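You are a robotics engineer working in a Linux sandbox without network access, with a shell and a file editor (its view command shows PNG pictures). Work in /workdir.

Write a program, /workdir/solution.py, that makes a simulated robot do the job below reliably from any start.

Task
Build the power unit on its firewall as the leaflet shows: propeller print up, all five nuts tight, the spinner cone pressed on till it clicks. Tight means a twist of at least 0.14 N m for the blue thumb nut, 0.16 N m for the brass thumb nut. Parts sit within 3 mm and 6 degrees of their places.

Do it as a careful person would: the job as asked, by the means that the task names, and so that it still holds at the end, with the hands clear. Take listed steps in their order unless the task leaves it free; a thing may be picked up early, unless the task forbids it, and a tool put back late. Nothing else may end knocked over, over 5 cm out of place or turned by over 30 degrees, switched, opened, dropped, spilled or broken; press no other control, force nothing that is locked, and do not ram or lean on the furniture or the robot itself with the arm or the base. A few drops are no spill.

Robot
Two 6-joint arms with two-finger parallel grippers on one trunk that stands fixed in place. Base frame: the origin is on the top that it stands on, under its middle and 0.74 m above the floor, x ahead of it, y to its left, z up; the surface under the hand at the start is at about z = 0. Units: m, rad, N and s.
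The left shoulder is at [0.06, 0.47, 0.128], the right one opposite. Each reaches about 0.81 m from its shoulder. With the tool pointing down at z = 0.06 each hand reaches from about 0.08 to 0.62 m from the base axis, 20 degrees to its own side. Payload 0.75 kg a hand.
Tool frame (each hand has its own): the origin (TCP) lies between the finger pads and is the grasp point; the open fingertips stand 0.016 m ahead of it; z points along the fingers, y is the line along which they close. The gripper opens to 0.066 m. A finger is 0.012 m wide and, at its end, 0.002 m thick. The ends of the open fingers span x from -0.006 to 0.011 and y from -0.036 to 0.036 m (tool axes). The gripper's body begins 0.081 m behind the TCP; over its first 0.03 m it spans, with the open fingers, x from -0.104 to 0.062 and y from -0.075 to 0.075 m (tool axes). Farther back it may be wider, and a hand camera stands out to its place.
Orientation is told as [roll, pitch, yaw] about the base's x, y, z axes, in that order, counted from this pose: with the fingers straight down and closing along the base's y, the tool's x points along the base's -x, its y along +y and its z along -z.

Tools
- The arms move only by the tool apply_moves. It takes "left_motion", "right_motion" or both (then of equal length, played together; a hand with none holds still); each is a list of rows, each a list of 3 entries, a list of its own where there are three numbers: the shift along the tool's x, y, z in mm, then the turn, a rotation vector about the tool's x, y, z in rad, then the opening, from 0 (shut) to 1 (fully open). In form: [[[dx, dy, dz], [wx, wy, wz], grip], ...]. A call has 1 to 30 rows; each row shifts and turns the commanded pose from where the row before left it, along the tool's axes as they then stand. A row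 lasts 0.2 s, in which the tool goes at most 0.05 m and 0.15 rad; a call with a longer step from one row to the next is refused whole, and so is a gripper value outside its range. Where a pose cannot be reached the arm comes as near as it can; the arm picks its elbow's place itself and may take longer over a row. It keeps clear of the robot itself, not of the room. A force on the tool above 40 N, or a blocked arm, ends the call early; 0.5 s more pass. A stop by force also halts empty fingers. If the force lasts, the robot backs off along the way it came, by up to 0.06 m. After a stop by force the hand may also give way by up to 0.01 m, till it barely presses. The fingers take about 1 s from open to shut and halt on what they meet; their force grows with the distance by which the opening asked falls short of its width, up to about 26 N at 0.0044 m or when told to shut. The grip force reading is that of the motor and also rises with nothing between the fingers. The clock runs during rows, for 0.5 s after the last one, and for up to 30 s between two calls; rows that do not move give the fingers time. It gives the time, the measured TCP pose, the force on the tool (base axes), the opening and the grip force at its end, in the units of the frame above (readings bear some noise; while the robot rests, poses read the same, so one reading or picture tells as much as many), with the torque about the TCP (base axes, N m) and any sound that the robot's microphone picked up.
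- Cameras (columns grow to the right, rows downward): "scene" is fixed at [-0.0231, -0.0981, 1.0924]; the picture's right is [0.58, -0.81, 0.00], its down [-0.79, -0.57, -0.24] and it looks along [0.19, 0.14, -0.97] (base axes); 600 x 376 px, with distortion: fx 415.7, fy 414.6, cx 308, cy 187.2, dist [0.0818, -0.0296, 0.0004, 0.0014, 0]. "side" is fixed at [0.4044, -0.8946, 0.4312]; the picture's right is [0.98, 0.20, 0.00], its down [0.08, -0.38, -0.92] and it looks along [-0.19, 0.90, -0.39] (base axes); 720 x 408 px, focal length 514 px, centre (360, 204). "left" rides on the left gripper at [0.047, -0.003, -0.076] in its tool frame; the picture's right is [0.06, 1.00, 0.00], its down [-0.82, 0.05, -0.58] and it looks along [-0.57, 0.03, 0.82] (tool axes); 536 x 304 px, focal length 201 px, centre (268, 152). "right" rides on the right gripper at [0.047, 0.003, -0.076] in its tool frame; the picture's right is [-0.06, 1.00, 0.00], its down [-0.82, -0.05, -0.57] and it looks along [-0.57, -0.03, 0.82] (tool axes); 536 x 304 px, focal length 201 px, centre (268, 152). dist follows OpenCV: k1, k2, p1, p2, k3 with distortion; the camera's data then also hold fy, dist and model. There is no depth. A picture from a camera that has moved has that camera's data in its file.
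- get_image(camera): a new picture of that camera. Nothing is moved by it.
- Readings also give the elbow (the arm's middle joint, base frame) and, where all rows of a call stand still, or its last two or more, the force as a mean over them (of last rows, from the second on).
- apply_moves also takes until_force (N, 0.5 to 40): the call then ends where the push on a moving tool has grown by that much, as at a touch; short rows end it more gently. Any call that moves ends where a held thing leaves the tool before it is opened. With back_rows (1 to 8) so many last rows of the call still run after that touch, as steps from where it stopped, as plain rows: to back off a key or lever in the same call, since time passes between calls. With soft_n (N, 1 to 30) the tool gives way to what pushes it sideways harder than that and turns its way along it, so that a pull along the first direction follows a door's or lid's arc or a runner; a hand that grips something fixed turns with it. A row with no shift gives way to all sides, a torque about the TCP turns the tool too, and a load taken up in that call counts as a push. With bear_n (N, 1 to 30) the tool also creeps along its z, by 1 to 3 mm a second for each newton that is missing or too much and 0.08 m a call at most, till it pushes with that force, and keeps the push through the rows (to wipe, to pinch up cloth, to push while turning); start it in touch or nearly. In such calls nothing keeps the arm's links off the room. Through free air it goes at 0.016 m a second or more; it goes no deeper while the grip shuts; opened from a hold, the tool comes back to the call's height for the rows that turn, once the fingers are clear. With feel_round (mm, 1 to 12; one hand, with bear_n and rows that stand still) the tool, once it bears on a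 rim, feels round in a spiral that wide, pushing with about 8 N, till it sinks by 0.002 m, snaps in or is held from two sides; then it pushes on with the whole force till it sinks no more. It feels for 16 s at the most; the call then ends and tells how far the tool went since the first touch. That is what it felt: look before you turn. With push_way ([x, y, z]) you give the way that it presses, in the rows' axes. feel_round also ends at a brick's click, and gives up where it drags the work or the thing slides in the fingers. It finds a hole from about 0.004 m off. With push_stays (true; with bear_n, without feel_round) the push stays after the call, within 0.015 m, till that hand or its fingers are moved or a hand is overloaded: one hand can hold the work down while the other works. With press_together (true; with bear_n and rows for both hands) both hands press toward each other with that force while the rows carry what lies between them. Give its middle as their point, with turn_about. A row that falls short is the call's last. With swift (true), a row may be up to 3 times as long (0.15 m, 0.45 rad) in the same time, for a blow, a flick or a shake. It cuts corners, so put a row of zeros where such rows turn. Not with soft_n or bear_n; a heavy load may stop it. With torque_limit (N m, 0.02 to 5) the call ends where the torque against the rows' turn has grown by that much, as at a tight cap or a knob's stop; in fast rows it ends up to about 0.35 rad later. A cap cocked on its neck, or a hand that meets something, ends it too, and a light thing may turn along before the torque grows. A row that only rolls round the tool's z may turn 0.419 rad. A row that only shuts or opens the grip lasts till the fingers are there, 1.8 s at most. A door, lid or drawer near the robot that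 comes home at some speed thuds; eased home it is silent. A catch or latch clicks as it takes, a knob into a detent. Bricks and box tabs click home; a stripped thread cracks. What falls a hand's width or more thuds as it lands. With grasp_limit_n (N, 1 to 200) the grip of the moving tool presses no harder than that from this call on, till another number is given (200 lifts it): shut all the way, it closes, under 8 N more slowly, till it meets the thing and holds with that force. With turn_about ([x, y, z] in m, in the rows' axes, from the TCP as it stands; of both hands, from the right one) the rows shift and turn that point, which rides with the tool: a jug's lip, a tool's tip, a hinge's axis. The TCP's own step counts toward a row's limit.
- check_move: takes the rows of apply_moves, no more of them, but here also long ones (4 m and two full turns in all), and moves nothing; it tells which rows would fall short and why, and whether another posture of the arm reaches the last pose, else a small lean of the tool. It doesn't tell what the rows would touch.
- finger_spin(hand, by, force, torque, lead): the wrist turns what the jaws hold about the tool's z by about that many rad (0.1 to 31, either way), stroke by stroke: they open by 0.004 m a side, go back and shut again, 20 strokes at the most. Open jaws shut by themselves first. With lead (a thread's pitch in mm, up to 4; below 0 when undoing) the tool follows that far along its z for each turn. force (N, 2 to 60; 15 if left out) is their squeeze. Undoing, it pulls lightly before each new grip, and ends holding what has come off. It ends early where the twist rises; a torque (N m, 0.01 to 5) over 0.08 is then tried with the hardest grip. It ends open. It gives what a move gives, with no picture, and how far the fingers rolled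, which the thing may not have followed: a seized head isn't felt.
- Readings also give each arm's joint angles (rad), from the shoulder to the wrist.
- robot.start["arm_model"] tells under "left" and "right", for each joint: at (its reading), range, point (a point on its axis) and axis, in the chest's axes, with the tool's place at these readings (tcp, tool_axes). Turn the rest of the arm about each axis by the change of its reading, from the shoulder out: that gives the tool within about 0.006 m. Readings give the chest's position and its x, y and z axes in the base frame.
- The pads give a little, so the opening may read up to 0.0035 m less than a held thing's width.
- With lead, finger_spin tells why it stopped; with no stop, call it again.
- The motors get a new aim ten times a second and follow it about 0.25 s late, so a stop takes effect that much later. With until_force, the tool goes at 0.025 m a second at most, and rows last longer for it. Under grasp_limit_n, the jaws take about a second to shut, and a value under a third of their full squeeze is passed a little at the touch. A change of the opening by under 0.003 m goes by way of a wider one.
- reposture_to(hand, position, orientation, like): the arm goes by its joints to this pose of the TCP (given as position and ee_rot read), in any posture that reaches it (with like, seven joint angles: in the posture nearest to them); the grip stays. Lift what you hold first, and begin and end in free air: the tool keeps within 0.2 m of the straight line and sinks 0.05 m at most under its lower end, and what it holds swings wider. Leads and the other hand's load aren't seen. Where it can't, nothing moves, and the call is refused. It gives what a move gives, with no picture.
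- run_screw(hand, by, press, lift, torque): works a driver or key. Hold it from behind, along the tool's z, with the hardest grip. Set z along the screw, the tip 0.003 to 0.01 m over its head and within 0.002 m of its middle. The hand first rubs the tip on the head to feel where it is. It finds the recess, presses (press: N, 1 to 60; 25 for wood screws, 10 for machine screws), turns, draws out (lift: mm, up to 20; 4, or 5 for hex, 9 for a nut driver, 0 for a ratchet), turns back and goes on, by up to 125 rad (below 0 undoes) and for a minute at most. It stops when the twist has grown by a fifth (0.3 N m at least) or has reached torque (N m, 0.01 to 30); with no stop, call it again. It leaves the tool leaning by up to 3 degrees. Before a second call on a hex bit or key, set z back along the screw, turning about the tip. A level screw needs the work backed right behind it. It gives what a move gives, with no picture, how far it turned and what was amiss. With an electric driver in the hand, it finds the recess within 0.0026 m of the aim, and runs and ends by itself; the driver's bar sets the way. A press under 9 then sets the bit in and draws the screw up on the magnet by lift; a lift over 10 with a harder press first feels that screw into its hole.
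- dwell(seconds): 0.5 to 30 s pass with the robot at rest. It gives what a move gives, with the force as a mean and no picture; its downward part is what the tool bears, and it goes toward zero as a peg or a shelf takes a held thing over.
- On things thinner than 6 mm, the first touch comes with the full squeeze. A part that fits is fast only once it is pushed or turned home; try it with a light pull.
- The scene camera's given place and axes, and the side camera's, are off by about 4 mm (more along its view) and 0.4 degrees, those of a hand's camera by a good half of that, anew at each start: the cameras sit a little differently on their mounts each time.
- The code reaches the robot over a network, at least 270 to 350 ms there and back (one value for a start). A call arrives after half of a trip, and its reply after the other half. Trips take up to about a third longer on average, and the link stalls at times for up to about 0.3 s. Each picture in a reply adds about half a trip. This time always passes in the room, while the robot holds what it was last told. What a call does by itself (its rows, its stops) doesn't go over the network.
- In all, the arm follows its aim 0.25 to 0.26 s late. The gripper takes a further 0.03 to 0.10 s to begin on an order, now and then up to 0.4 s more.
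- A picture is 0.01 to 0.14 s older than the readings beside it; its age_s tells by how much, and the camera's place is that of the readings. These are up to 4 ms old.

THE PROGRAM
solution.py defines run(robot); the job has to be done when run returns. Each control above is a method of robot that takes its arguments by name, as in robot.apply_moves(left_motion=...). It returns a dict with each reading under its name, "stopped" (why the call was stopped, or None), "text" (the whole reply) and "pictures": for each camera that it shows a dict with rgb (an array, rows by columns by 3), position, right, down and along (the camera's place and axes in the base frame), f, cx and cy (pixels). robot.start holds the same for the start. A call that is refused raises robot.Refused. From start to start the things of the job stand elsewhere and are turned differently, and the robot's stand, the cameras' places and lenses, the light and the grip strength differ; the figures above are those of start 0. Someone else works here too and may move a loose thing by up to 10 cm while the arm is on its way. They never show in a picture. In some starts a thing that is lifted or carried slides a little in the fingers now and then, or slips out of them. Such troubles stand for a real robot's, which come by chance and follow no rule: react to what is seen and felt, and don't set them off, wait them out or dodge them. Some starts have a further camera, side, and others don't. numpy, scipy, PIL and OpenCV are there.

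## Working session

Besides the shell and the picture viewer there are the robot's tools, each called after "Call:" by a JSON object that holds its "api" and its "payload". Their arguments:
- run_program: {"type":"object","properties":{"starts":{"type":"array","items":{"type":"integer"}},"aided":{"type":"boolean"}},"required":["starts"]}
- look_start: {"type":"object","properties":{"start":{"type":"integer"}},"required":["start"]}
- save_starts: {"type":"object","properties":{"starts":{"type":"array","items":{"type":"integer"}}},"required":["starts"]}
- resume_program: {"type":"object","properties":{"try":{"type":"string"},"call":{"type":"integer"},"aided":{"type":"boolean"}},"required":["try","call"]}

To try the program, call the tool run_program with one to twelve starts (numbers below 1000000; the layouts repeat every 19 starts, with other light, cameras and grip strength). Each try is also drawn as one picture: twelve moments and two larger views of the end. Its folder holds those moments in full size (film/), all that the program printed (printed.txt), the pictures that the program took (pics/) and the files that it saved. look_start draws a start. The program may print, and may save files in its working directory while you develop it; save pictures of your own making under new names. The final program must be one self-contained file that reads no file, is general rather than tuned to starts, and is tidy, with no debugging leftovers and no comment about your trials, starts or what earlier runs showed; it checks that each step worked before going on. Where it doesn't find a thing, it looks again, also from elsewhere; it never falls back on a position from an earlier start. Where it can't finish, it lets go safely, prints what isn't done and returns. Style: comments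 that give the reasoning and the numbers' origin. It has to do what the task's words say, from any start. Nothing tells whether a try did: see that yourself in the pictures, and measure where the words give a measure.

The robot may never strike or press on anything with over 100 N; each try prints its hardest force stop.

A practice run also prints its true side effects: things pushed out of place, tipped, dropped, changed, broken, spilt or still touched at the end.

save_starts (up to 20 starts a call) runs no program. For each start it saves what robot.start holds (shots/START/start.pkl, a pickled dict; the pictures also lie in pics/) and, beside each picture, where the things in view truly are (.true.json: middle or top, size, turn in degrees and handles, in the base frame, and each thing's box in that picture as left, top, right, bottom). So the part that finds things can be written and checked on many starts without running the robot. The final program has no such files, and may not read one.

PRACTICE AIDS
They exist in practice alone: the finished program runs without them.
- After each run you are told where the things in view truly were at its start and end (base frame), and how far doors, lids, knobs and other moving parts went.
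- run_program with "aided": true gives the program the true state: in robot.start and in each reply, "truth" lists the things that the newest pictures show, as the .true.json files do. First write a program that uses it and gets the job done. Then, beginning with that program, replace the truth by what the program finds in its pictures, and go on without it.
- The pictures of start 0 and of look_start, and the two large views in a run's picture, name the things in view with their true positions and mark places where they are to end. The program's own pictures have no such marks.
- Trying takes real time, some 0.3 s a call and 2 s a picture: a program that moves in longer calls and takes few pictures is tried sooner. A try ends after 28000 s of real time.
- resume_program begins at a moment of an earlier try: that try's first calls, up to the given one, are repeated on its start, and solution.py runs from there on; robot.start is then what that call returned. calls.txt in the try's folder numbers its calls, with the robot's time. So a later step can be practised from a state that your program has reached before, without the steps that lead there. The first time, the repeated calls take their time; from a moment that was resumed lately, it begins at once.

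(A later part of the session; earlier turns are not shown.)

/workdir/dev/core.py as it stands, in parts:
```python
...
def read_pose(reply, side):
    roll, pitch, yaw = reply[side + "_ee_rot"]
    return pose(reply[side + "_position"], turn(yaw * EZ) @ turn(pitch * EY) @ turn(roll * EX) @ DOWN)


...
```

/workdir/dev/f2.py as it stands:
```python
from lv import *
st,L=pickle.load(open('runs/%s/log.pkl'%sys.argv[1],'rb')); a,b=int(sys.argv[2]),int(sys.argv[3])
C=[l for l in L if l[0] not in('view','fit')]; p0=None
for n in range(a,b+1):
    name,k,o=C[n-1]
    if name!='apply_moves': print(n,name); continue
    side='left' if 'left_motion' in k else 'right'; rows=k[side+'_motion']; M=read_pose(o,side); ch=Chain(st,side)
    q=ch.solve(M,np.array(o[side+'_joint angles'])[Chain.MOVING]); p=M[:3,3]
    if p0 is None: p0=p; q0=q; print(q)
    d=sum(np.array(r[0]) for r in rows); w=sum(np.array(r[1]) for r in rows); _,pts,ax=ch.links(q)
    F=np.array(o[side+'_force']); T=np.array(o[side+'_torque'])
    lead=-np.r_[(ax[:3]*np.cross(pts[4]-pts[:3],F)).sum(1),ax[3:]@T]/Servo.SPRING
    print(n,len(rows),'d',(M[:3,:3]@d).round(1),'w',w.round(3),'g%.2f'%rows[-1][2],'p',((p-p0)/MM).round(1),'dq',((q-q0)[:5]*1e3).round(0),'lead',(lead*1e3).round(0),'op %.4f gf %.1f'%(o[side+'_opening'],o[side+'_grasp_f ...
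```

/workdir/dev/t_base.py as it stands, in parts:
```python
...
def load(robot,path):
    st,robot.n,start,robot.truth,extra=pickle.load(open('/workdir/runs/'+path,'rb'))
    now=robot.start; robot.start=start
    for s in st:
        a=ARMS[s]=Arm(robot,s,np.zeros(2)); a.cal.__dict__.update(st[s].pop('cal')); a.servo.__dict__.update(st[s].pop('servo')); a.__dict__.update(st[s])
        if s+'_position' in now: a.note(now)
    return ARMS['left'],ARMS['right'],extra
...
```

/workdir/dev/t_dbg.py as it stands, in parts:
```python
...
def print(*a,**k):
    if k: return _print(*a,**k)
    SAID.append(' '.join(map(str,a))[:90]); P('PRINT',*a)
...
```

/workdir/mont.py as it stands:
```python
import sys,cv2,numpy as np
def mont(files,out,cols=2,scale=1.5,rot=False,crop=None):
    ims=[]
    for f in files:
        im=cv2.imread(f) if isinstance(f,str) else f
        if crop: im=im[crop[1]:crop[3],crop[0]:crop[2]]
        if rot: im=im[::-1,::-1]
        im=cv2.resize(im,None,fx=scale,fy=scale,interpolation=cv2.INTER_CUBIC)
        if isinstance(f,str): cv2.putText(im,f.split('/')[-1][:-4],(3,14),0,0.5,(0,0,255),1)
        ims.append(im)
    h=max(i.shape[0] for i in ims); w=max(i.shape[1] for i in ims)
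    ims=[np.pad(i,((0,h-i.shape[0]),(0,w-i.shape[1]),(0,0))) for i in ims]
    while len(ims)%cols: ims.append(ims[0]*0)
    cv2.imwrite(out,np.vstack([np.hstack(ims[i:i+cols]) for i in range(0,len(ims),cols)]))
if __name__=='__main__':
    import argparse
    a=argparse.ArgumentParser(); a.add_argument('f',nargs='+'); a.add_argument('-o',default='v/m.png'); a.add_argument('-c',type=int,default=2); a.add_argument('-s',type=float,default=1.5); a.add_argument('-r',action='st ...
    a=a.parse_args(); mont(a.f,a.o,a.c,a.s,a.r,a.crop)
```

```bash
cd /workdir && grep -n finger_spin dev/t_e3.py; python3 - <<'E'
import pickle
for d in ('008_start3','008_start8'):
    st,L=pickle.load(open('runs/%s/log.pkl'%d,'rb'))[:2]
    for l in L:
        if l[0]=='finger_spin':
            print(d,l[1]); print(l[2]['text'][:1500]); print()
E
grep -n -i -A3 "spin" runs/008_start3/out.txt | head -60; sed -n 1,60p runs/015_start76/printed.txt
```

```text
51:    r=arm.robot.finger_spin(hand=arm.side,**k); arm.note(r); arm.lose_aim(); arm.grip=arm.opening/OPEN
008_start3 {'hand': 'left', 'by': 6.3, 'lead': 1.0}
t: 307.3
left_position: [0.2869, 0.0263, 0.0905]
left_ee_rot: [0.038, -0.005, 2.391]
left_force: [1.2, -1.8, 0.5]
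left_torque: [-0.07, -0.12, 0.03]
left_opening: 0.0185
left_grasp_force: 12.7
left_joint angles: [1.082, 0.534, 0.0, 1.257, 0.038, 1.342, -2.819]
left_elbow: [0.156, 0.2901, 0.356]
right_position: [0.27, -0.3316, 0.2521]
right_ee_rot: [0.011, -0.035, 0.77]
right_force: [2.1, 0.3, 0.2]
right_torque: [0.01, -0.01, 0.01]
right_opening: 0.06
right_grasp_force: 0.1
right_joint angles: [0.569, -0.374, 0.0, 1.868, 0.016, 1.614, -0.201]
right_elbow: [0.015, -0.4991, 0.429]
chest position: [-0.0001, 0.0001, 0.1282]
chest axes: [[1.0, 0.0, 0.0], [0.0, 1.0, 0.0], [0.0, 0.0, 1.0]]
fingers rolled: 3.019
strokes: 5
stopped: the arm has no room for the strokes

008_start3 {'hand': 'left', 'by': 12.6, 'lead': 1.0, 'torque': 0.2}
t: 343.2
left_position: [0.2867, 0.0265, 0.0906]
left_ee_rot: [0.023, 0.003, 2.138]
left_force: [-0.3, 5.0, -0.2]
left_torque: [-0.16, -0.11, 0.01]
left_opening: 0.0185
left_grasp_force: 12.4
left_joint angles: [1.089, 0.534, 0.0, 1.257, 0.023, 1.346, -3.061]
left_elbow: [0.1538, 0.289, 0.3561]
right_position: [0.2701, -0.3319, 0.2526]
right_ee_rot: [0.009, -0.037, 0.769]
right_force: [0.3, 1.0, 0.0]
right_torque: [0.02, 0.0, -0.01]
right_opening: 0.06
right_grasp_force: 0.1
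right_joint angles: [0.569, -0.375, 0.0, 1.868, 0.016, 1.614, -0.199]
right_elbow: [0.0141, -0.4989, 0.4292]
chest position: [-0.0001, 0.0001, 0.1282]
chest axes: [[1.0, 0.0, 0.0], [0.0, 1.0, 0.0], [0.0, 0.0, 1.0]]
fingers rolled: 0.052
strokes: 3
stopped: the arm has no room for the strokes

008_start8 {'hand': 'left', 'by': 6.3, 'lead': 1.0}
t: 360.0
left_position: [0.2894, 0.0248, 0.0685]
left_ee_rot: [0.021, 0.002, 2.412]
left_force: [-2.5, 3.2, 1.0]
left_mean force: [-1.63, 3.76, 1.1]
left_torque: [0.09, 0.01, 0.02]
left_opening: 0.0659
left_grasp_force: 0.1
left_joint angles: [1.087, 0.562, 0.0, 1.285, 0.021, 1.286, -2.791]
left_elbow: [0.1579, 0.2839, 0.3499]
right_position: [0.2637, -0.3326, 0.2584]
right_ee_rot: [0.022, 0.005, 0.642]
right_force: [0.4, 0.2, 0.2]
right_mean force: [0.11, -0.14, -0.02]
right_torque: [0.0, 0.01, -0.03]
right_opening: 0.0659
right_grasp_force: 0.1
right_joint angles: [0.574, -0.367, 0.0, 1.841, 0.023, 1.674, -0.066]
right_elbow: [0.0171, -0.498, 0.4291]
chest position: [0.0001, 0.0001, 0.1281]
chest axes: [[1.0, 0.0, 0.0], [0.0, 1.0, 0.0], [0.0, 0.0, 1.0]]
fingers rolled: 3.229
strokes: 5

008_start8 {'hand': 'left', 'by': 12.6, 'lead': 1.0, 'torque': 0.2}
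t: 387.7
left_position: [0.2889, 0.027, 0.0687]
left_ee_rot: [0.017, -0.012, 2.426]
left_force: [3.1, -6.5, 4.1]
left_torque: [0.19, 0.14, 0.04]
left_opening: 0.0157
left_grasp_force: 12.8
left_joint angles: [1.086, 0.564, 0.0, 1.281, 0.021, 1.3, -2.779]
left_elbow: [0.1579, 0.2839, 0.3499]
right_position: [0.2637, -0.3326, 0.2584]
right_ee_rot: [0.022, 0.005, 0.642]
right_force: [-0.5, 0.0, -0.5]
right_torque: [-0.01, 0.02, 0.01]
right_opening: 0.0659
right_grasp_force: 0.1
right_joint angles: [0.574, -0.367, 0.0, 1.841, 0.023, 1.674, -0.066]
right_elbow: [0.0171, -0.498, 0.4291]
chest position: [0.0001, 0.0001, 0.1281]
chest axes: [[1.0, 0.0, 0.0], [0.0, 1.0, 0.0], [0.0, 0.0, 1.0]]
fingers rolled: 0.192
strokes: 3
stopped: the arm has no room for the strokes

135:spin {'by': 6.3, 'lead': 1.0} t: 307.3 | fingers rolled: 3.019 | strokes: 5 | stopped: the arm has no room for the strokes open 0.0185 tip [-34.89353399  35.46717219  72.03432324] yaw 137.5591620962766
136-162 left look spun True 189/205 True [-0.8  0.1  0.1] [-0.03 -0.02  0.02]
137-(array([-0.037,  0.037,  0.073]), {'name': 'blue thumb nut', 'centre': [0.29, 0.027, 0.073], 'size': [0.02, 0.02, 0.012], 'yaw': 111.0, 'tilt': 0, 'foot_top_z': [0.067, 0.079]})
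138:spin {'by': 12.6, 'lead': 1.0, 'torque': 0.2} t: 343.2 | fingers rolled: 0.052 | strokes: 3 | stopped: the arm has no room for the strokes open 0.0185 tip [-35.62810576  35.30479858  72.33281999] yaw 123.06851823692986
139-164 left look spun True 207/221 True [-0.4  0.1  0. ] [-0.   -0.03  0.  ]
140-(array([-0.037,  0.037,  0.073]), {'name': 'blue thumb nut', 'centre': [0.29, 0.027, 0.073], 'size': [0.02, 0.02, 0.012], 'yaw': 109.0, 'tilt': 0, 'foot_top_z': [0.067, 0.079]})
a blue nut is stiff but not down; trying again ; a blue nut is stiff but not down; trying again ; The power unit is built. ; | t 1773
```

```bash
cd /workdir && sed -n 1,150p src/f_parts.py
```

```text
# ------------------------------------------------------------------------------------------------
# The parts. Each has its frame at the middle of its foot, with z along its hole; sizes are in mm.
# In a picture a part is a few convex pieces, whose outlines show as steps in one feature image.
# ------------------------------------------------------------------------------------------------
# step: inside less outside, for a plain edge (signed unless either is set; 0 for a piece that only
# hides others). face: 0 for a body; 1 or -1 for a mark that shows from above its top or below its
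# foot; GLINT for the bright streak along a metal part that lies on its side.
Piece = namedtuple("Piece", "points feature step face either hole", defaults=(0, False, False))
GLINT = 2
# A patch that gives a part away: above this level in a feature, so many mm^2 large, so high up.
Clue = namedtuple("Clue", "feature level least most height")


def lathe(*profile, at=(0, 0), n=24):
    return MM * (np.vstack([ring(radius, z, n) for radius, z in profile]) + [*at, 0])


def ball_ring(count, radius, z, size):
    return MM * np.c_[ring(radius, z, count), np.full(count, size)]


def holes(radius, top):
    return [Piece(lathe((radius, z), n=16), "light", -0.4, face, hole=True) for z, face in ((top, 1), (0, -1))]


@dataclass(eq=False)
class Kind:
    name: str
    count: int
    pieces: list
    clues: list
    balls: np.ndarray        # its bulk, for keeping clear of it
    pinch: float             # how high above its foot the fingers hold it
    width: float             # its width there
    symmetry: int = 0        # it looks the same so many times in a turn; 0 if round
    resting: tuple = ()      # the tilts (degrees), other than upright, in which it lies on a level floor
    leaning: tuple = ()      # about those in which it leans on something, such as the board's edge
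    reversible: bool = False
    weight: float = 0.0      # N, where it matters to the arm

    def __post_init__(self):
        self.points = np.vstack([piece.points for piece in self.pieces])
        self.radius, self.height = length(self.points[:, :2]).max(), self.points[:, 2].max()
        self.middle = pose(self.height / 2 * EZ)

    @cached_property
    def on_pin(self):
        """The same with a stud or the shaft in its hole, which then doesn't look black."""
        return replace(self, pieces=[piece for piece in self.pieces if not piece.hole])


def _spacer():
    pieces = [Piece(lathe((6.5, 0), (6.5, 25)), "light", 0.15, either=True), *holes(2.3, 25)]
    pieces += [Piece(lathe((6.5, z)), "light", 0.15, face, True) for z, face in ((25, 1), (0, -1))]
    pieces += [Piece(lathe((2, 0), (2, 25), n=8), "light", 0.3, GLINT)]
    return Kind("spacer", 4, pieces, [Clue("pit", 0.45, 4, 70, 25), Clue("gleam", 0.3, 30, 250, 10)],
                np.vstack([ball_ring(1, 0, z, 7.5) for z in (5, 12.5, 20)]), 0.015, 0.013, resting=(90,), reversible=True)


def _nut(name, count, radius, collar, hole, feature, step):
    # Coloured edges show about 0.4 mm inside their true place.
    pieces = [Piece(lathe((radius - 0.5, 3.8), (radius - 0.5, 11.7)), feature, step), *holes(hole, 11.7),
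              Piece(lathe((collar, 0), (collar, 3.8)), feature, step)]
    pieces += [Piece(lathe((r, z)), "light", 0.2, face, True)
               for r, z, face in ((radius - 0.2, 11.7, 1), (radius - 0.2, 3.8, -1), (collar, 0, -1))]
    return Kind(name, count, pieces, [Clue(feature, step, 0.8 * radius ** 2, 9 * radius ** 2, 8)],
                ball_ring(8, radius - 5, 6.5, 6), 0.008, 2 * radius * MM, resting=(90, 180), leaning=(40, 140))


def _motor():
    pieces = [Piece(lathe((20.5, 32.6), (20.5, 34.8), (12, 43)), "red", 0.25, 1),
              Piece(lathe((20.5, 4), (20.5, 33)), "light", 0), Piece(lathe((4, 43), (4, 78), n=8), "light", 0)]
    pieces += [Piece(lathe((8, 0), (8, 3.2), at=xy / MM, n=16), "light", -0.2) for xy in STUDS]
    bar = MM * np.array([[x, y, z] for x in (-52, 52) for y in (-6.1, 6.1) for z in (0, 3.2)])
    pieces += [Piece(bar @ turn(side * np.pi / 4 * EZ), "light", -0.2) for side in (1, -1)]
    arms = [placed(pose(R=turn(np.pi / 4 * EZ)), ball_ring(4, radius, 0, 8)) for radius in (28, 40, 53)]
    balls = [ball_ring(6, 9, 22, 13), ball_ring(1, 0, 33, 14)] + [ball_ring(1, 0, z, 5) for z in (50, 58, 66, 74)]
    return Kind("motor", 1, pieces, [Clue("red", 0.35, 400, 3000, 35)], np.vstack(arms + balls), 0.026, 0.042, 4,
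                leaning=(12,), weight=2.3)


def _disc(name, radius, thickness, step, either, clues):
    balls = [ball_ring(int(r), r, thickness - 4, 4) for r in np.arange(radius - 3, 4, -7)]
    pieces = [Piece(lathe((radius, 0), (radius, thickness), n=36), "light", step, either=either)]
    return Kind(name, 1, pieces, clues, np.vstack(balls), thickness / 2 * MM, 2 * radius * MM,
                leaning=(15,), reversible=True)


def _propeller():
    # Along a blade: the distance from the hub, the half width, and how far the twist lifts one edge.
    blade = np.array([[11, 6.7, 1], [30, 9.9, 2.6], [50, 12.7, 2.6], [75, 13.9, 1.7], [105, 12, 1.2],
                      [124, 8.9, 1], [135, 4.6, 1], [141, 0.5, 0]])
    edges = MM * np.array([[x, side * y, 5.5 + side * lift] for x, y, lift in blade for side in (1, -1)])
    pieces = [Piece(edges * [side, side, 1], "blue", -0.08) for side in (1, -1)]
    pieces += [Piece(lathe((11.3, 0), (11.3, 11)), "blue", -0.08), *holes(3.7, 11)]
    x = np.arange(-135, 136, 9)
    balls = MM * np.c_[x, 0 * x, np.full(len(x), 5.5), np.interp(abs(x), *blade.T[:2]).clip(8)]
    return Kind("propeller", 1, pieces, [Clue("yellow", 0.08, 3000, 8000, 6)], balls, 0.006, 0.022, 2, leaning=(8,))


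def _cone():
    profile = [(24.4, 0), (23.5, 12), (21.6, 22), (18.7, 30), (15.3, 38), (11.2, 45), (6.7, 51), (1.5, 54)]
    # A slot for the blades, 24 wide and 12 high, runs through its foot along x and leaves two skirts.
    skirt = MM * np.array([[r * np.sin(a), r * np.cos(a), z] for r, z in profile[:2]
                           for a in np.linspace(-1, 1, 9) * np.arccos(12 / r)])
    pieces = [Piece(lathe(*profile[1:]), "yellow", 0.25)]
    pieces += [Piece(skirt * [1, side, 1], "yellow", 0.25) for side in (1, -1)]
    balls = [ball_ring(10, 18, 7, 8), ball_ring(1, 0, 20, 23), ball_ring(1, 0, 44, 13)]
    return Kind("cone", 1, pieces, [Clue("yellow", 0.45, 900, 4500, 22)], np.vstack(balls), 0.016, 0.048, 2,
                resting=(118,), leaning=(20,))


SPACER, MOTOR, PROPELLER, CONE = _spacer(), _motor(), _propeller(), _cone()
BLUE_NUT = _nut("blue nut", 4, 10, 6.5, 2.2, "blue", 0.2)
BRASS_NUT = _nut("brass nut", 1, 12.5, 7.8, 3.8, "yellow", 0.14)
BACKPLATE = _disc("backplate", 25.5, 4, -0.2, False, [Clue("dark", 0.15, 1200, 3200, 3)])
WASHER = _disc("washer", 11, 3, 0.12, True, [Clue("gleam", 0.15, 60, 500, 3), Clue("pit", 0.2, 15, 120, 3)])
KINDS = [MOTOR, CONE, PROPELLER, BLUE_NUT, BACKPLATE, BRASS_NUT, WASHER, SPACER]      # the plainest to see first


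@dataclass(eq=False)
class Part:
    kind: Kind
    pose: np.ndarray = None      # None while its place is unknown
    fitted: bool = False         # it sits in its place in the unit

    @property
    def middle(self):
        return apply(self.pose, self.kind.middle[:3, 3])

    @property
    def balls(self):
        return np.zeros((0, 4)) if self.pose is None else placed(self.pose, self.kind.balls)


def outline(kind, P, view):
    """Where the part's edges would show at the pose P. For each piece that shows: the piece, points
    along its outline (part frame), their pixels, and the outward normals there."""
    eye = apply(inverse(P), view.C[:3, 3])
    hulls = []
    for piece in kind.pieces:
        if abs(P[2, 2]) < 0.5 if piece.face == GLINT else piece.face * (unit(eye - piece.points[0])[2] - 0.3 * piece.face) >= 0:
            uv = view.project(apply(P, piece.points))
            order = cv2.convexHull(uv.astype(np.float32), returnPoints=False).ravel()
            order = np.r_[order, order[0]]
            sides = np.diff(uv[order], axis=0)
            hulls.append((piece, piece.points[order], uv[order], unit(sides[:, ::-1] * [1, -1]), length(sides)))
    for piece, points, uv, normals, sides in hulls:
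        if piece.step and len(sides) > 2:
            ends = np.r_[0, np.cumsum(sides)]
```

```bash
cd /workdir && python3 dev/f2.py 015_start82 357 432 | cut -c1-220
```

```text
357 get_image
[ 0.17 -0.52  2.1   0.03  1.53 -0.05]
358 22 d [-258.5  450.    90.1] w [-0.09  0.15 -0.88] g0.48 p [0. 0. 0.] dq [0. 0. 0. 0. 0.] lead [ -0. -14.   8.   1.  -3.  -2.] op 0.0323 gf 0.0 
359 17 d [-141.6  377.  -109.3] w [ 0.01  0.08 -0.86] g0.48 p [  22.1 -474.3  -96.6] dq [ 891.  962. -784.    9. -163.] lead [-1. 15. -5. -0. -4.  2.] op 0.0320 gf 0.0 
360 4 d [ -0.8  -3.1 -20.2] w [-0.    0.01  0.  ] g0.48 p [  22.5 -473.7 -112.9] dq [ 891.  978. -754.   10. -206.] lead [ 0. 17.  8. -0. -4.  1.] op 0.0320 gf 0.1 
361 get_image
362 4 d [ -0.9   0.2 -10. ] w [0. 0. 0.] g0.48 p [  21.8 -473.9 -122.1] dq [ 892.  984. -733.   10. -234.] lead [-0. 10.  5. -0. -4. -3.] op 0.0320 gf 0.1 
363 3 d [ 1.  -0.5 -5.3] w [0. 0. 0.] g0.48 p [  22.  -473.9 -127.3] dq [ 891.  987. -721.   11. -252.] lead [ 0. 16.  8.  0. -4.  0.] op 0.0320 gf 0.0 
364 1 d [0.6 1.6 9.5] w [-0.   -0.02  0.  ] g0.48 p [  21.6 -473.8 -127.4] dq [ 892.  988. -722.   13. -249.] lead [-0. -0. -0.  0. -0.  0.] op 0.0320 gf 0.1 
365 1 d [0. 0. 0.] w [0. 0. 0.] g0.38 p [  21.5 -473.7 -127.3] dq [ 891.  987. -720.   14. -252.] lead [-0.  2.  0.  0.  0.  1.] op 0.0248 gf 0.0 
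366 8 d [0. 0. 0.] w [ 0.    0.   -2.91] g0.38 p [  22.1 -473.6 -127.1] dq [ 890.  987. -721.   14. -253.] lead [ 1.  1. -1.  0.  3. -0.] op 0.0248 gf 0.1 
367 1 d [0. 0. 0.] w [0. 0. 0.] g0.00 p [  22.9 -473.9 -127.1] dq [ 889.  988. -723.   13. -252.] lead [ 2.  8.  8. -0. -4. -1.] op 0.0185 gf 23.0 
368 14 d [0. 0. 0.] w [0.  0.  5.6] g0.00 p [  23.  -474.1 -127.6] dq [ 888.  989. -723.   14. -251.] lead [ 2. -1. -1. -1. -4. -1.] op 0.0185 gf 22.6 
369 1 d [ 0.  -0.1 -0.5] w [ 0.    0.   -0.02] g0.00 p [  23.  -474.1 -127.6] dq [ 888.  989. -723.   14. -251.] lead [ 1.  6. -2.  0.  2.  0.] op 0.0185 gf 23.1 
370 1 d [0. 0. 0.] w [0. 0. 0.] g0.38 p [  22.8 -473.9 -127.6] dq [ 888.  990. -723.   17. -251.] lead [ 1. -3. -1.  0. -1. -1.] op 0.0255 gf 0.0 
371 14 d [0. 0. 0.] w [ 0.    0.   -5.58] g0.38 p [  22.6 -474.1 -127.9] dq [ 888.  989. -721.   16. -252.] lead [ 1. -1.  3. -0. -4. -0.] op 0.0255 gf 0.0 
372 1 d [0. 0. 0.] w [0. 0. 0.] g0.00 p [  22.9 -474.3 -127.9] dq [ 888.  989. -721.   14. -252.] lead [-0.  3. -2. -0.  2.  2.] op 0.0185 gf 22.9 
373 14 d [0. 0. 0.] w [0.  0.  5.6] g0.00 p [  23.  -474.4 -128.5] dq [ 887.  990. -722.   16. -251.] lead [  1. -12.   3.  -0.  -4.   2.] op 0.0184 gf 23.1 
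374 1 d [-0.1  0.  -0.8] w [ 0.    0.   -0.02] g0.00 p [  23.  -474.4 -128.5] dq [ 887.  990. -722.   16. -251.] lead [  2. -10.   1.   0.  -3.  -4.] op 0.0184 gf 23.6 
375 1 d [0. 0. 0.] w [0. 0. 0.] g0.38 p [  22.6 -474.3 -128.5] dq [ 887.  990. -720.   19. -253.] lead [ 2. -1.  2.  0. -1.  1.] op 0.0253 gf 0.0 
376 14 d [0. 0. 0.] w [ 0.    0.   -5.57] g0.38 p [  22.8 -474.5 -128.7] dq [ 887.  989. -719.   16. -254.] lead [-1. -4. -3.  0. -0.  1.] op 0.0253 gf 0.0 
377 1 d [0. 0. 0.] w [0. 0. 0.] g0.00 p [  23.  -474.5 -128.6] dq [ 887.  990. -720.   17. -253.] lead [2. 8. 0. 1. 2. 1.] op 0.0184 gf 22.7 
378 14 d [0. 0. 0.] w [0.  0.  5.6] g0.00 p [  23.1 -474.2 -129.3] dq [ 886.  992. -721.   18. -254.] lead [ 2. -1.  2. -0. -3.  1.] op 0.0184 gf 22.7 
379 1 d [-0.1  0.  -0.9] w [-0.    0.   -0.02] g0.00 p [  23.1 -474.2 -129.3] dq [ 887.  992. -721.   18. -254.] lead [ 2.  8. -1.  0.  2. -1.] op 0.0184 gf 22.7 
380 1 d [0. 0. 0.] w [0. 0. 0.] g0.38 p [  22.8 -474.  -129.3] dq [ 887.  992. -721.   20. -254.] lead [-0.  1. -2.  1. -2.  0.] op 0.0253 gf 0.0 
381 14 d [0. 0. 0.] w [ 0.    0.   -5.57] g0.38 p [  22.7 -473.5 -129.5] dq [ 888.  991. -719.   18. -258.] lead [ 2. -7. -3.  0.  4.  1.] op 0.0253 gf 0.1 
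382 1 d [0. 0. 0.] w [0. 0. 0.] g0.00 p [  23.5 -474.1 -129.6] dq [ 888.  991. -718.   13. -259.] lead [ 3. -6.  1. -1. -1. -0.] op 0.0180 gf 23.1 
383 14 d [0. 0. 0.] w [0.   0.   5.59] g0.00 p [  23.2 -474.1 -130.1] dq [ 887.  992. -718.   16. -258.] lead [ 2.  5.  2. -0. -2.  1.] op 0.0184 gf 23.1 
384 1 d [ 0.  -0.2 -0.6] w [-0.    0.   -0.02] g0.00 p [  23.2 -474.1 -130.1] dq [ 887.  990. -716.   16. -261.] lead [-1.  7. -1.  1.  4. -0.] op 0.0184 gf 22.7 
385 1 d [0. 0. 0.] w [0. 0. 0.] g0.38 p [  23.  -473.9 -130. ] dq [ 887.  991. -717.   18. -260.] lead [-2. -4. -2.  0.  1. -2.] op 0.0253 gf 0.2 
386 14 d [0. 0. 0.] w [ 0.    0.   -5.57] g0.38 p [  22.6 -474.  -130.2] dq [ 888.  990. -715.   18. -261.] lead [ 0.  1. -3.  0.  1.  2.] op 0.0253 gf 0.0 
387 1 d [0. 0. 0.] w [0. 0. 0.] g0.00 p [  23.4 -474.1 -130.2] dq [ 888.  991. -717.   14. -261.] lead [ 3.  3. -3. -1.  1. -2.] op 0.0180 gf 23.1 
388 14 d [0. 0. 0.] w [0.   0.   5.59] g0.00 p [  23.1 -474.  -130.7] dq [ 887.  992. -716.   18. -262.] lead [-0. -2. -4. -1.  1.  1.] op 0.0180 gf 23.5 
389 1 d [-0.4 -0.2 -0.6] w [ 0.    0.   -0.02] g0.00 p [  23.1 -473.9 -130.7] dq [ 887.  992. -716.   18. -262.] lead [ 2.  5.  8.  0. -4. -2.] op 0.0180 gf 22.8 
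390 1 d [0. 0. 0.] w [0. 0. 0.] g0.38 p [  22.7 -473.9 -130.9] dq [ 887.  991. -713.   20. -264.] lead [-0. -0.  6.  0. -4. -0.] op 0.0252 gf 0.0 
391 14 d [0. 0. 0.] w [ 0.    0.   -5.58] g0.38 p [  22.9 -474.9 -131.7] dq [ 887.  991. -712.   17. -263.] lead [ 0. -2. -7. -0.  3. -0.] op 0.0252 gf 0.1 
392 1 d [0. 0. 0.] w [0. 0. 0.] g0.00 p [  23.  -474.8 -131.5] dq [ 887.  991. -711.   16. -264.] lead [ 2.  7. -1.  0.  3. -1.] op 0.0184 gf 22.9 
393 14 d [0. 0. 0.] w [0.  0.  5.6] g0.00 p [  23.1 -474.8 -132.1] dq [ 886.  991. -710.   17. -266.] lead [ 1.  2.  7.  1. -4.  0.] op 0.0184 gf 22.7 
394 1 d [-0.   0.3 -0.3] w [-0.    0.   -0.02] g0.00 p [  23.1 -474.8 -132.1] dq [ 886.  992. -711.   17. -265.] lead [ 1. 15. -1.  1.  5. -2.] op 0.0184 gf 22.6 
395 1 d [0. 0. 0.] w [0. 0. 0.] g0.38 p [  22.8 -474.6 -131.9] dq [ 887.  992. -712.   17. -264.] lead [ 0. -2. -4.  0.  4.  1.] op 0.0253 gf 0.0 
396 14 d [0. 0. 0.] w [ 0.    0.   -5.58] g0.38 p [  22.1 -473.6 -131.9] dq [ 889.  991. -710.   17. -269.] lead [ 3. -6. -1. -0.  0. -1.] op 0.0253 gf 0.0 
397 1 d [0. 0. 0.] w [0. 0. 0.] g0.00 p [  23.1 -474.6 -131.5] dq [ 887.  991. -713.   16. -264.] lead [ 2.  0. -2. -0.  2.  1.] op 0.0180 gf 23.3 
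398 14 d [0. 0. 0.] w [0.  0.  5.6] g0.00 p [  21.8 -471.3 -131.9] dq [ 891.  992. -712.   19. -276.] lead [-3. -5.  1. -0. -2. -8.] op 0.0180 gf 22.8 STOP
399 1 d [-0.6 -2.  -1.2] w [ 0.01 -0.01  0.  ] g0.00 p [  21.8 -471.3 -131.9] dq [ 891.  991. -710.   20. -278.] lead [-2. -9.  5. -1.  0. -7.] op 0.0180 gf 22.7 
400 1 d [0. 0. 0.] w [0. 0. 0.] g0.38 p [  20.3 -473.7 -131.9] dq [ 892.  992. -712.   18. -262.] lead [-3.  4.  1. -0.  4. -2.] op 0.0250 gf 0.1 
401 9 d [0. 0. 0.] w [ 0.    0.   -3.29] g0.38 p [  20.8 -475.  -132.2] dq [ 891.  993. -713.   15. -257.] lead [-1. -3.  1. -0. -4. -0.] op 0.0250 gf 0.1 
402 1 d [0. 0. 0.] w [0. 0. 0.] g0.00 p [  22.9 -474.6 -132.2] dq [ 889.  993. -713.   11. -263.] lead [ 2.  6.  7.  1. -1.  3.] op 0.0184 gf 23.2 
403 3 d [0. 0. 0.] w [0.   0.   0.06] g0.00 p [  23.1 -475.  -132.2] dq [ 889.  992. -712.   10. -263.] lead [ 3.  9.  7.  0. -1.  9.] op 0.0184 gf 22.7 
404 3 d [0. 0. 0.] w [0.   0.   0.06] g0.00 p [  23.3 -475.3 -132.3] dq [ 888.  993. -712.   10. -262.] lead [ 3. 11.  5.  0.  3. 12.] op 0.0184 gf 22.6 
405 3 d [0. 0. 0.] w [0.   0.   0.06] g0.00 p [  23.4 -475.8 -132.4] dq [ 888.  993. -712.    8. -261.] lead [ 1. 11.  6.  0.  3. 13.] op 0.0184 gf 22.6 
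406 3 d [0. 0. 0.] w [0.   0.   0.06] g0.00 p [  23.7 -476.3 -132.3] dq [ 887.  992. -711.    9. -261.] lead [ 3.  9. -0.  0.  4. 11.] op 0.0182 gf 23.3 
407 3 d [0. 0. 0.] w [0.   0.   0.06] g0.00 p [  23.7 -476.8 -132.3] dq [ 887.  993. -713.    7. -255.] lead [ 5. 22. -3.  1.  4. 11.] op 0.0184 gf 23.5 
408 3 d [0. 0. 0.] w [0.   0.   0.06] g0.00 p [  23.3 -477.4 -132.2] dq [ 887.  993. -714.    8. -251.] lead [ 3. 39.  9.  0. -1.  7.] op 0.0182 gf 23.5 
409 3 d [0. 0. 0.] w [0.   0.   0.06] g0.00 p [  23.1 -477.9 -132.2] dq [ 887.  992. -711.    7. -251.] lead [ 4. 24. -1. -0.  2. 10.] op 0.0180 gf 23.0 
410 3 d [0. 0. 0.] w [0.   0.   0.06] g0.00 p [  23.  -478.4 -132.4] dq [ 885.  992. -710.   10. -250.] lead [ 2. 31.  3.  1.  2. 14.] op 0.0180 gf 22.9 
411 8 d [0. 0. 0.] w [0.   0.   3.24] g0.00 p [   9.7 -473.8 -132. ] dq [ 903.  988. -705.   38. -245.] lead [-0. -3.  4.  0.  2. -0.] op 0.0000 gf 17.9 STOP
412 1 d [13.3  1.3  0.2] w [-0.02 -0.03  0.  ] g0.00 p [  10.1 -473.9 -131.6] dq [ 903.  989. -708.   37. -242.] lead [-12.  32.  -7.  -2.  -6.  -5.] op 0.0000 gf 18.5 
413 1 d [0. 0. 0.] w [0. 0. 0.] g0.38 p [  20.4 -474.1 -130.5] dq [ 892.  990. -713.   17. -258.] lead [-1. 10. -5. -0. -5. -0.] op 0.0250 gf 0.1 
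414 6 d [0. 0. 0.] w [ 0.    0.   -2.23] g0.38 p [  21.6 -473.8 -129.8] dq [ 892.  990. -717.   13. -258.] lead [ 0.  9. -2.  0. -3.  0.] op 0.0250 gf 0.0 
415 1 d [0. 0. 0.] w [0. 0. 0.] g0.00 p [  22.9 -473.3 -129.7] dq [ 889.  990. -717.   15. -262.] lead [ 0.  3. -1.  0. -1.  3.] op 0.0180 gf 23.0 
416 3 d [0. 0. 0.] w [0.   0.   0.06] g0.00 p [  23.  -473.4 -129.7] dq [ 889.  990. -717.   14. -262.] lead [ 1.  8. -2.  1.  1.  9.] op 0.0180 gf 22.8 
417 3 d [0. 0. 0.] w [0.   0.   0.06] g0.00 p [  23.1 -473.6 -129.7] dq [ 889.  991. -717.   14. -261.] lead [ 3. 21.  8.  1. -0. 10.] op 0.0180 gf 23.2 
418 3 d [0. 0. 0.] w [0.   0.   0.06] g0.00 p [  23.1 -473.8 -129.9] dq [ 888.  991. -717.   14. -260.] lead [ 0. 13. -1.  1.  3.  8.] op 0.0182 gf 23.0 
419 3 d [0. 0. 0.] w [0.   0.   0.06] g0.00 p [  23.2 -474.3 -129.9] dq [ 887.  991. -718.   15. -258.] lead [ 3. 14. -1. -0.  2.  8.] op 0.0184 gf 23.2 
420 3 d [0. 0. 0.] w [0.   0.   0.06] g0.00 p [  23.5 -474.5 -129.8] dq [ 886.  992. -720.   16. -255.] lead [ 2.  9. -3.  0.  3. 13.] op 0.0184 gf 23.3 
421 3 d [0. 0. 0.] w [0.   0.   0.06] g0.00 p [  23.5 -474.9 -129.8] dq [ 887.  992. -720.   13. -253.] lead [ 2. 24. -7.  1.  4. 13.] op 0.0184 gf 22.8 
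422 3 d [0. 0. 0.] w [0.   0.   0.06] g0.00 p [  23.5 -475.8 -130.1] dq [ 886.  991. -717.   12. -253.] lead [ 4. 35.  7.  0. -1. 14.] op 0.0184 gf 23.0 
423 3 d [0. 0. 0.] w [0.   0.   0.06] g0.00 p [  23.4 -476.3 -130.1] dq [ 886.  991. -718.   11. -250.] lead [ 6. 54. 10. -1. -1. 12.] op 0.0184 gf 23.0 
424 8 d [0. 0. 0.] w [0.   0.   3.24] g0.00 p [  11.4 -473.5 -130.5] dq [ 902.  989. -711.   33. -242.] lead [-2. -3.  4.  1.  1.  4.] op 0.0000 gf 18.1 STOP
425 1 d [11.   1.7 -1.3] w [-0.02 -0.02 -0.  ] g0.00 p [  12.  -474.3 -130.6] dq [ 901.  989. -712.   31. -239.] lead [-11.  55.   7.  -1.  -8.  -4.] op 0.0000 gf 18.0 
426 1 d [0. 0. 0.] w [0. 0. 0.] g0.38 p [  16.6 -477.  -130.6] dq [ 895.  989. -712.   19. -238.] lead [-3. 49. -3.  0. -4.  6.] op 0.0228 gf 0.1 
427 5 d [0. 0. 0.] w [ 0.    0.   -2.04] g0.38 p [  26.  -476.9 -129.1] dq [ 882.  989. -717.    8. -254.] lead [ 6.  9. -9. -0.  2. -2.] op 0.0252 gf 0.5 
428 1 d [0. 0. 0.] w [0. 0. 0.] g0.00 p [  24.9 -474.8 -129.2] dq [ 882.  990. -718.   19. -260.] lead [-1. 10. -1.  1. -3. -1.] op 0.0000 gf 18.3 
429 1 d [0. 0. 0.] w [0. 0. 0.] g0.30 p [  17.5 -477.3 -128.7] dq [ 892.  989. -719.   20. -230.] lead [-6. 73.  4. -0.  0. -3.] op 0.0162 gf 0.2 
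430 6 d [-2.7 -0.6 49.4] w [ 0.01 -0.01 -0.04] g0.30 p [  19.  -475.8  -97.8] dq [ 892.  967. -788.   16. -145.] lead [  1. -23.  -8.  -0.   4.  -1.] op 0.0201 gf 0.0 
431 14 d [ 5.9 -0.   1.7] w [ 0.01 -0.03  1.01] g0.48 p [  23.4 -472.2  -92.2] dq [ 888.  956. -788.   17. -169.] lead [  1. -20.  -0.   0.  -5.  -0.] op 0.0320 gf 0.0 
432 5 d [ -1.9  -3.3 -42.9] w [0.01 0.05 0.01] g0.48 p [  23.2 -472.9 -115.4] dq [ 888.  976. -743.   17. -226.] lead [-1. 16.  6. -0. -4. -1.] op 0.0320 gf 0.3 
```

```bash
cd /workdir && awk '$1>=392 && $1<=432' runs/015_start82/out.txt | cut -c1-200; python3 - <<'E'
import pickle,numpy as np
st,L=pickle.load(open('runs/015_start82/log.pkl','rb'))
C=[l for l in L if l[0] not in('view','fit')]
for n in range(397,430):
    o=C[n-1][2]; s='right' if 'right_motion' in C[n-1][1] else 'left'
    print(n,s,o[s+'_position'],o[s+'_ee_rot'],o[s+'_force'],o[s+'_torque'],o[s+'_opening'])
E
```

```text
393 839 35      roll 5.60 True at 2.78 tw 0.001 tip [0.7, -0.8, -4.2] F [3.4, 5.1, 2.3] 0.0184
398 850 35    >>  stopped in row 14 (right hand): the torque grew by the amount asked
398 850 35      roll 5.60 False at 2.39 tw -0.116 tip [-0.6, 2.9, -4.0] F [0.2, 2.8, 0.0] 0.018
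403 859 35      roll 0.06 True at -0.86 tw 0.138 tip [0.8, -1.0, -4.2] F [2.8, 2.7, 2.9] 0.0184
404 860 35      roll 0.06 True at -0.80 tw 0.186 tip [1.0, -1.3, -4.3] F [1.7, 0.7, 2.5] 0.0184
405 862 35      roll 0.06 True at -0.73 tw 0.196 tip [1.1, -1.8, -4.4] F [1.8, 2.1, 2.8] 0.0184
406 863 35      roll 0.06 True at -0.68 tw 0.168 tip [1.4, -2.3, -4.3] F [-0.5, -3.2, 0.7] 0.0182
407 864 35      roll 0.06 True at -0.62 tw 0.159 tip [1.4, -2.9, -4.2] F [-2.5, -8.4, 1.1] 0.0184
408 866 35      roll 0.06 True at -0.55 tw 0.108 tip [1.0, -3.6, -4.1] F [-0.2, -3.2, 6.0] 0.0182
409 868 35      roll 0.06 True at -0.49 tw 0.144 tip [0.9, -4.1, -4.1] F [-2.4, -7.6, 1.7] 0.018
410 869 35      roll 0.06 True at -0.44 tw 0.205 tip [0.7, -4.6, -4.3] F [-2.3, -6.0, 3.5] 0.018
411 871 35    >>  stopped in row 7 (right hand): the held thing left the tool
411 871 35      roll 3.24 False at 1.33 tw -0.004 tip [-12.9, -0.1, -4.1] F [1.8, 3.7, 0.9] 0.0
416 878 35      roll 0.06 True at -0.86 tw 0.133 tip [0.7, 0.7, -1.7] F [-1.9, -4.0, 0.0] 0.018
417 880 35      roll 0.06 True at -0.80 tw 0.149 tip [0.8, 0.5, -1.7] F [1.6, 0.7, 4.2] 0.018
418 881 35      roll 0.06 True at -0.73 tw 0.118 tip [0.8, 0.2, -1.9] F [-2.2, -4.1, 0.8] 0.0182
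419 883 35      roll 0.06 True at -0.67 tw 0.126 tip [0.9, -0.3, -1.9] F [-1.5, -5.3, 0.7] 0.0184
420 884 35      roll 0.06 True at -0.62 tw 0.198 tip [1.1, -0.5, -1.8] F [-1.9, -5.4, -0.2] 0.0184
421 886 35      roll 0.06 True at -0.56 tw 0.199 tip [1.2, -0.9, -1.8] F [-5.8, -11.6, 0.0] 0.0184
422 887 35      roll 0.06 True at -0.50 tw 0.206 tip [1.2, -1.9, -2.1] F [-0.3, -4.1, 5.0] 0.0184
423 889 35      roll 0.06 True at -0.44 tw 0.175 tip [1.1, -2.4, -2.1] F [-0.7, -6.7, 7.5] 0.0184
424 891 35    >>  stopped in row 6 (right hand): the held thing left the tool
424 891 35      roll 3.24 False at 1.20 tw 0.062 tip [-11.2, 0.2, -2.6] F [1.5, 4.4, 1.0] 0.0
428 897 35 PRINT the fingers don't hold the blue nut; trying again
428 897 35   RECOVER 0.0
430 901 35 SCREW blue nut [-37.2, -37.2, 63.0]
397 right [0.2878, -0.0468, 0.0852] [-0.052, 0.0, -2.444] [-0.2, -2.0, -0.6] [0.09, -0.04, 0.01] 0.018
398 right [0.2865, -0.0435, 0.0848] [-0.018, 0.056, -1.349] [0.2, 2.8, 0.0] [-0.12, 0.05, -0.11] 0.018
399 right [0.2865, -0.0435, 0.0848] [-0.017, 0.057, -1.34] [2.5, 6.3, 0.6] [0.02, 0.03, -0.1] 0.018
400 right [0.285, -0.0459, 0.0848] [-0.026, 0.045, -1.339] [-1.3, 0.5, 0.7] [0.19, -0.07, -0.04] 0.025
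401 right [0.2855, -0.0472, 0.0845] [0.022, -0.044, 1.936] [0.5, 2.0, 0.1] [-0.17, 0.13, 0.01] 0.025
402 right [0.2876, -0.0468, 0.0845] [0.014, -0.045, 1.948] [3.1, 3.7, 2.6] [-0.1, -0.02, 0.04] 0.0184
403 right [0.2878, -0.0472, 0.0845] [0.016, -0.044, 1.9] [2.8, 2.7, 2.9] [-0.04, 0.01, 0.14] 0.0184
404 right [0.288, -0.0475, 0.0844] [0.019, -0.042, 1.841] [1.7, 0.7, 2.5] [0.16, -0.03, 0.18] 0.0184
405 right [0.2881, -0.048, 0.0843] [0.021, -0.038, 1.78] [1.8, 2.1, 2.8] [0.15, -0.05, 0.19] 0.0184
406 right [0.2884, -0.0485, 0.0844] [0.024, -0.037, 1.721] [-0.5, -3.2, 0.7] [0.2, -0.06, 0.16] 0.0182
407 right [0.2884, -0.049, 0.0844] [0.028, -0.031, 1.66] [-2.5, -8.4, 1.1] [0.17, -0.15, 0.15] 0.0184
408 right [0.288, -0.0496, 0.0845] [0.032, -0.026, 1.596] [-0.2, -3.2, 6.0] [-0.02, 0.03, 0.11] 0.0182
409 right [0.2878, -0.0501, 0.0845] [0.033, -0.023, 1.534] [-2.4, -7.6, 1.7] [0.13, -0.01, 0.14] 0.018
410 right [0.2877, -0.0506, 0.0843] [0.038, -0.021, 1.48] [-2.3, -6.0, 3.5] [0.08, -0.1, 0.2] 0.018
411 right [0.2744, -0.046, 0.0847] [0.011, 0.068, -0.281] [1.8, 3.7, 0.9] [0.08, -0.05, -0.01] 0.0
412 right [0.2748, -0.0461, 0.0851] [0.01, 0.067, -0.276] [-11.6, -11.2, 0.6] [-0.22, 0.3, -0.06] 0.0
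413 right [0.2851, -0.0463, 0.0862] [0.026, 0.044, -0.281] [-4.1, -6.1, -0.6] [-0.2, 0.17, 0.01] 0.025
414 right [0.2863, -0.046, 0.0869] [0.015, -0.047, 1.937] [-2.1, -3.8, 0.2] [-0.18, 0.05, 0.01] 0.025
415 right [0.2876, -0.0455, 0.087] [0.012, -0.052, 1.944] [-0.7, -1.6, -0.1] [-0.06, 0.05, 0.05] 0.018
416 right [0.2877, -0.0456, 0.087] [0.014, -0.051, 1.904] [-1.9, -4.0, 0.0] [0.03, -0.06, 0.13] 0.018
417 right [0.2878, -0.0458, 0.087] [0.017, -0.049, 1.843] [1.6, 0.7, 4.2] [-0.02, 0.0, 0.15] 0.018
418 right [0.2878, -0.046, 0.0868] [0.021, -0.047, 1.777] [-2.2, -4.1, 0.8] [0.13, -0.11, 0.11] 0.0182
419 right [0.2879, -0.0465, 0.0868] [0.026, -0.044, 1.714] [-1.5, -5.3, 0.7] [0.14, -0.03, 0.12] 0.0184
420 right [0.2882, -0.0467, 0.0869] [0.03, -0.042, 1.66] [-1.9, -5.4, -0.2] [0.16, -0.07, 0.19] 0.0184
421 right [0.2882, -0.0471, 0.0869] [0.031, -0.037, 1.599] [-5.8, -11.6, 0.0] [0.18, -0.1, 0.19] 0.0184
422 right [0.2882, -0.048, 0.0866] [0.033, -0.033, 1.543] [-0.3, -4.1, 5.0] [-0.03, 0.08, 0.21] 0.0184
423 right [0.2881, -0.0485, 0.0866] [0.036, -0.028, 1.48] [-0.7, -6.7, 7.5] [0.03, 0.18, 0.18] 0.0184
424 right [0.2761, -0.0457, 0.0862] [0.021, 0.061, -0.148] [1.5, 4.4, 1.0] [0.0, -0.08, 0.06] 0.0
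425 right [0.2767, -0.0465, 0.0861] [0.021, 0.059, -0.095] [-8.6, -6.5, 6.6] [-0.38, 0.26, -0.03] 0.0
426 right [0.2813, -0.0492, 0.0861] [0.016, 0.049, -0.089] [-9.3, -14.0, 3.2] [-0.19, 0.1, 0.1] 0.0228
427 right [0.2907, -0.0491, 0.0876] [0.014, -0.042, 1.917] [-3.3, -10.6, -2.0] [0.11, -0.02, -0.03] 0.0252
428 right [0.2896, -0.047, 0.0875] [0.016, -0.054, 1.93] [-2.5, -3.2, 0.4] [-0.19, 0.04, 0.0] 0.0
429 right [0.2822, -0.0495, 0.088] [0.039, -0.037, 1.942] [-10.9, -14.3, 7.0] [0.02, 0.0, -0.04] 0.0162
```

```bash
cd /workdir && cat > dev/f3.py <<'E'
from lv import *
import glob,re
for d in sorted(glob.glob('runs/015_start*')):
    st,L=pickle.load(open(d+'/log.pkl','rb'))
    C=[l for l in L if l[0]=='apply_moves']
    rest=[];cw=[];ccw=[];free=[];gf=[]
    for i,(n,k,o) in enumerate(C):
        side='left' if 'left_motion' in k else 'right'; oth='left' if side=='right' else 'right'
        tw=lambda o,s:-np.array(o[s+'_torque'])@read_pose(o,s)[:3,2]
        if i and oth+'_motion' not in C[i-1][1] and oth+'_motion' not in C[i-2][1]: rest.append(tw(o,oth)-tw(C[i-1][2],oth))
        w=sum(np.array(r[1]) for r in k[side+'_motion'])
        if not o['stopped'] and 'torque_limit' in k:
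            if w[2]>5: cw.append(tw(o,side)); gf.append(o[side+'_grasp_force'])
            if w[2]<-2: ccw.append(tw(o,side))
    tot=[];cur=None
    for l in open(d+'/out.txt'):
        if 'SCREW' in l: cur=-0 if float(l.split(',')[-1].strip(' ]\n')) not in(63.0,63.1,121.0) else None; last=-2.8
        m=re.search(r'roll (\S+) (\w+) at (\S+)',l)
        if m and cur is not None:
            cur+=float(m[3])+2.8
            if m[2]=='False': tot.append(round(cur,1)); cur=None
    print(d[-2:],'noise %.3f'%(np.std(rest)/2**.5),'cw %.3f %.3f'%(np.mean(cw),np.std(cw)) if cw else '','ccw %.3f %.3f'%(np.mean(ccw),np.std(ccw)) if cw else '','grip %.1f'%np.mean(gf) if gf else '',tot)
E
python3 dev/f3.py 2>&1 | tail -14
```

```text
76 noise 0.020 cw 0.033 0.027 ccw -0.005 0.021 grip 33.0 [38.0, 38.3, 39.3, 38.5, 0.2, 0.2, 37.7]
77 noise 0.019 cw 0.046 0.031 ccw -0.006 0.022 grip 33.0 [16.9]
80 noise 0.020    []
81 noise 0.020 cw 0.029 0.024 ccw -0.008 0.028 grip 33.1 [38.4, 38.5, 38.5, 38.4, 37.9]
82 noise 0.019 cw 0.011 0.013 ccw 0.003 0.017 grip 22.9 [38.7]
85 noise 0.021 cw 0.028 0.022 ccw -0.005 0.017 grip 33.0 [38.3, 38.4, 0.1]
86 noise 0.020 cw 0.020 0.018 ccw -0.002 0.023 grip 32.9 [38.2, 38.4, 38.7, 38.4, 38.6]
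88 noise 0.021 cw 0.018 0.027 ccw 0.001 0.024 grip 33.1 [38.6, 38.5, 39.9, 39.1, 38.8]
89 noise 0.021 cw 0.026 0.025 ccw -0.020 0.051 grip 29.9 [44.0, 4.9, 35.5]
90 noise 0.021 cw 0.022 0.022 ccw -0.009 0.021 grip 33.1 [38.4, 41.4, 41.5, 38.5, 38.6]
91 noise 0.020 cw 0.027 0.034 ccw -0.008 0.020 grip 33.0 [39.1, 38.5, 38.6, 39.3]
92 noise 0.020 cw 0.029 0.022 ccw -0.005 0.023 grip 33.0 [39.1, 39.0, 38.0, 38.3, 38.8]
```

```bash
cd /workdir && cat > dev/f4.py <<'E'
from lv import *
import glob,re,sys
for d in sorted(glob.glob('runs/%s_start*'%sys.argv[1])):
    st,L=pickle.load(open(d+'/log.pkl','rb'))
    stand=[t for t in st['truth'] if 'stand' in t['name']][0]
    hist={}
    for l in L:
        if l[0]=='view' and l[2]['truth']:
            for t in l[2]['truth']:
                if 'thumb' in t['name']:
                    p=np.array(t['centre'])-np.r_[stand['centre'][:2],0]
                    if p[2]>0.06 and abs(p[:2]).max()<0.05 and l[2]['tag'] in('spin_down','on_pin'):
                        key=tuple(np.sign(np.round(p[:2]/0.037)).astype(int))
                        v=(round(p[2]*1000),round(t['yaw']))
                        h=hist.setdefault(key,[])
                        if not h or h[-1]!=v: h.append(v)
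    print(d[-2:],*['%s'%(h[-4:],) for h in hist.values()],sep='\n   ')
E
python3 dev/f4.py 015 2>&1 | head -70
```

```text
76
   [(74, -29), (69, -72), (69, -73), (69, -74)]
   [(74, 122), (69, 43)]
   [(74, 74), (69, 51), (69, 38), (69, 40)]
   [(74, -170), (69, 163), (69, 165)]
   [(135, -35), (127, -25)]
77
   [(74, 100), (74, 99), (74, 100), (74, 101)]
   [(74, -44), (74, -43), (74, -42)]
   [(74, -143), (74, -144), (74, -143), (74, -142)]
   [(74, 177), (71, -6), (69, 140), (69, 148)]
80
81
   [(74, -50), (69, -87), (69, -92), (69, -91)]
   [(69, -128), (69, -130), (69, -71), (69, -148)]
   [(74, -145), (69, 176), (69, 174), (69, 178)]
   [(74, -141), (69, -177), (69, -179), (69, -173)]
   [(135, 9), (127, -7)]
82
   [(74, -113), (74, -114), (74, -115)]
   [(74, 176), (74, 174)]
   [(74, -138), (74, -141)]
   [(74, 43), (69, -2), (69, -3)]
85
   [(74, -3), (74, -2)]
   [(74, 1), (74, 2)]
   [(74, 29), (69, 2), (69, -1)]
   [(74, 146), (69, 113), (69, 114)]
86
   [(74, -108), (69, -141)]
   [(74, -32), (69, -86)]
   [(74, -103), (69, -141)]
   [(74, 21), (69, -1)]
   [(135, 114), (127, 60)]
88
   [(77, -154), (74, -157), (69, 173), (69, 167)]
   [(74, -12), (69, -70), (69, -88), (69, -89)]
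   [(74, -63), (69, -108), (69, -107)]
   [(74, -9), (69, -49), (69, -48), (69, -49)]
   [(135, -125), (127, -133)]
89
   [(74, -50), (74, -49), (74, -47), (74, -51)]
   [(74, 20), (74, 23), (74, 20)]
   [(74, 90), (73, -176), (69, 36), (69, 33)]
   [(74, 178), (69, -157), (69, -154), (69, -158)]
90
   [(74, -75), (69, -118)]
   [(74, 2), (69, 151)]
   [(74, 60), (69, -131), (69, -130)]
   [(74, 175), (69, 133), (69, 134)]
   [(135, 50), (127, 26), (127, 13), (127, 12)]
91
   [(74, 119), (69, 27)]
   [(74, -79), (69, -120), (69, -119)]
   [(74, 93), (69, 66), (69, 57), (69, 58)]
   [(74, 65), (69, -13)]
92
   [(74, 118), (69, 91)]
   [(74, 86), (69, 65)]
   [(74, 16), (69, -20)]
   [(74, -128), (69, 158), (69, 159)]
   [(135, 161), (127, 108)]
```

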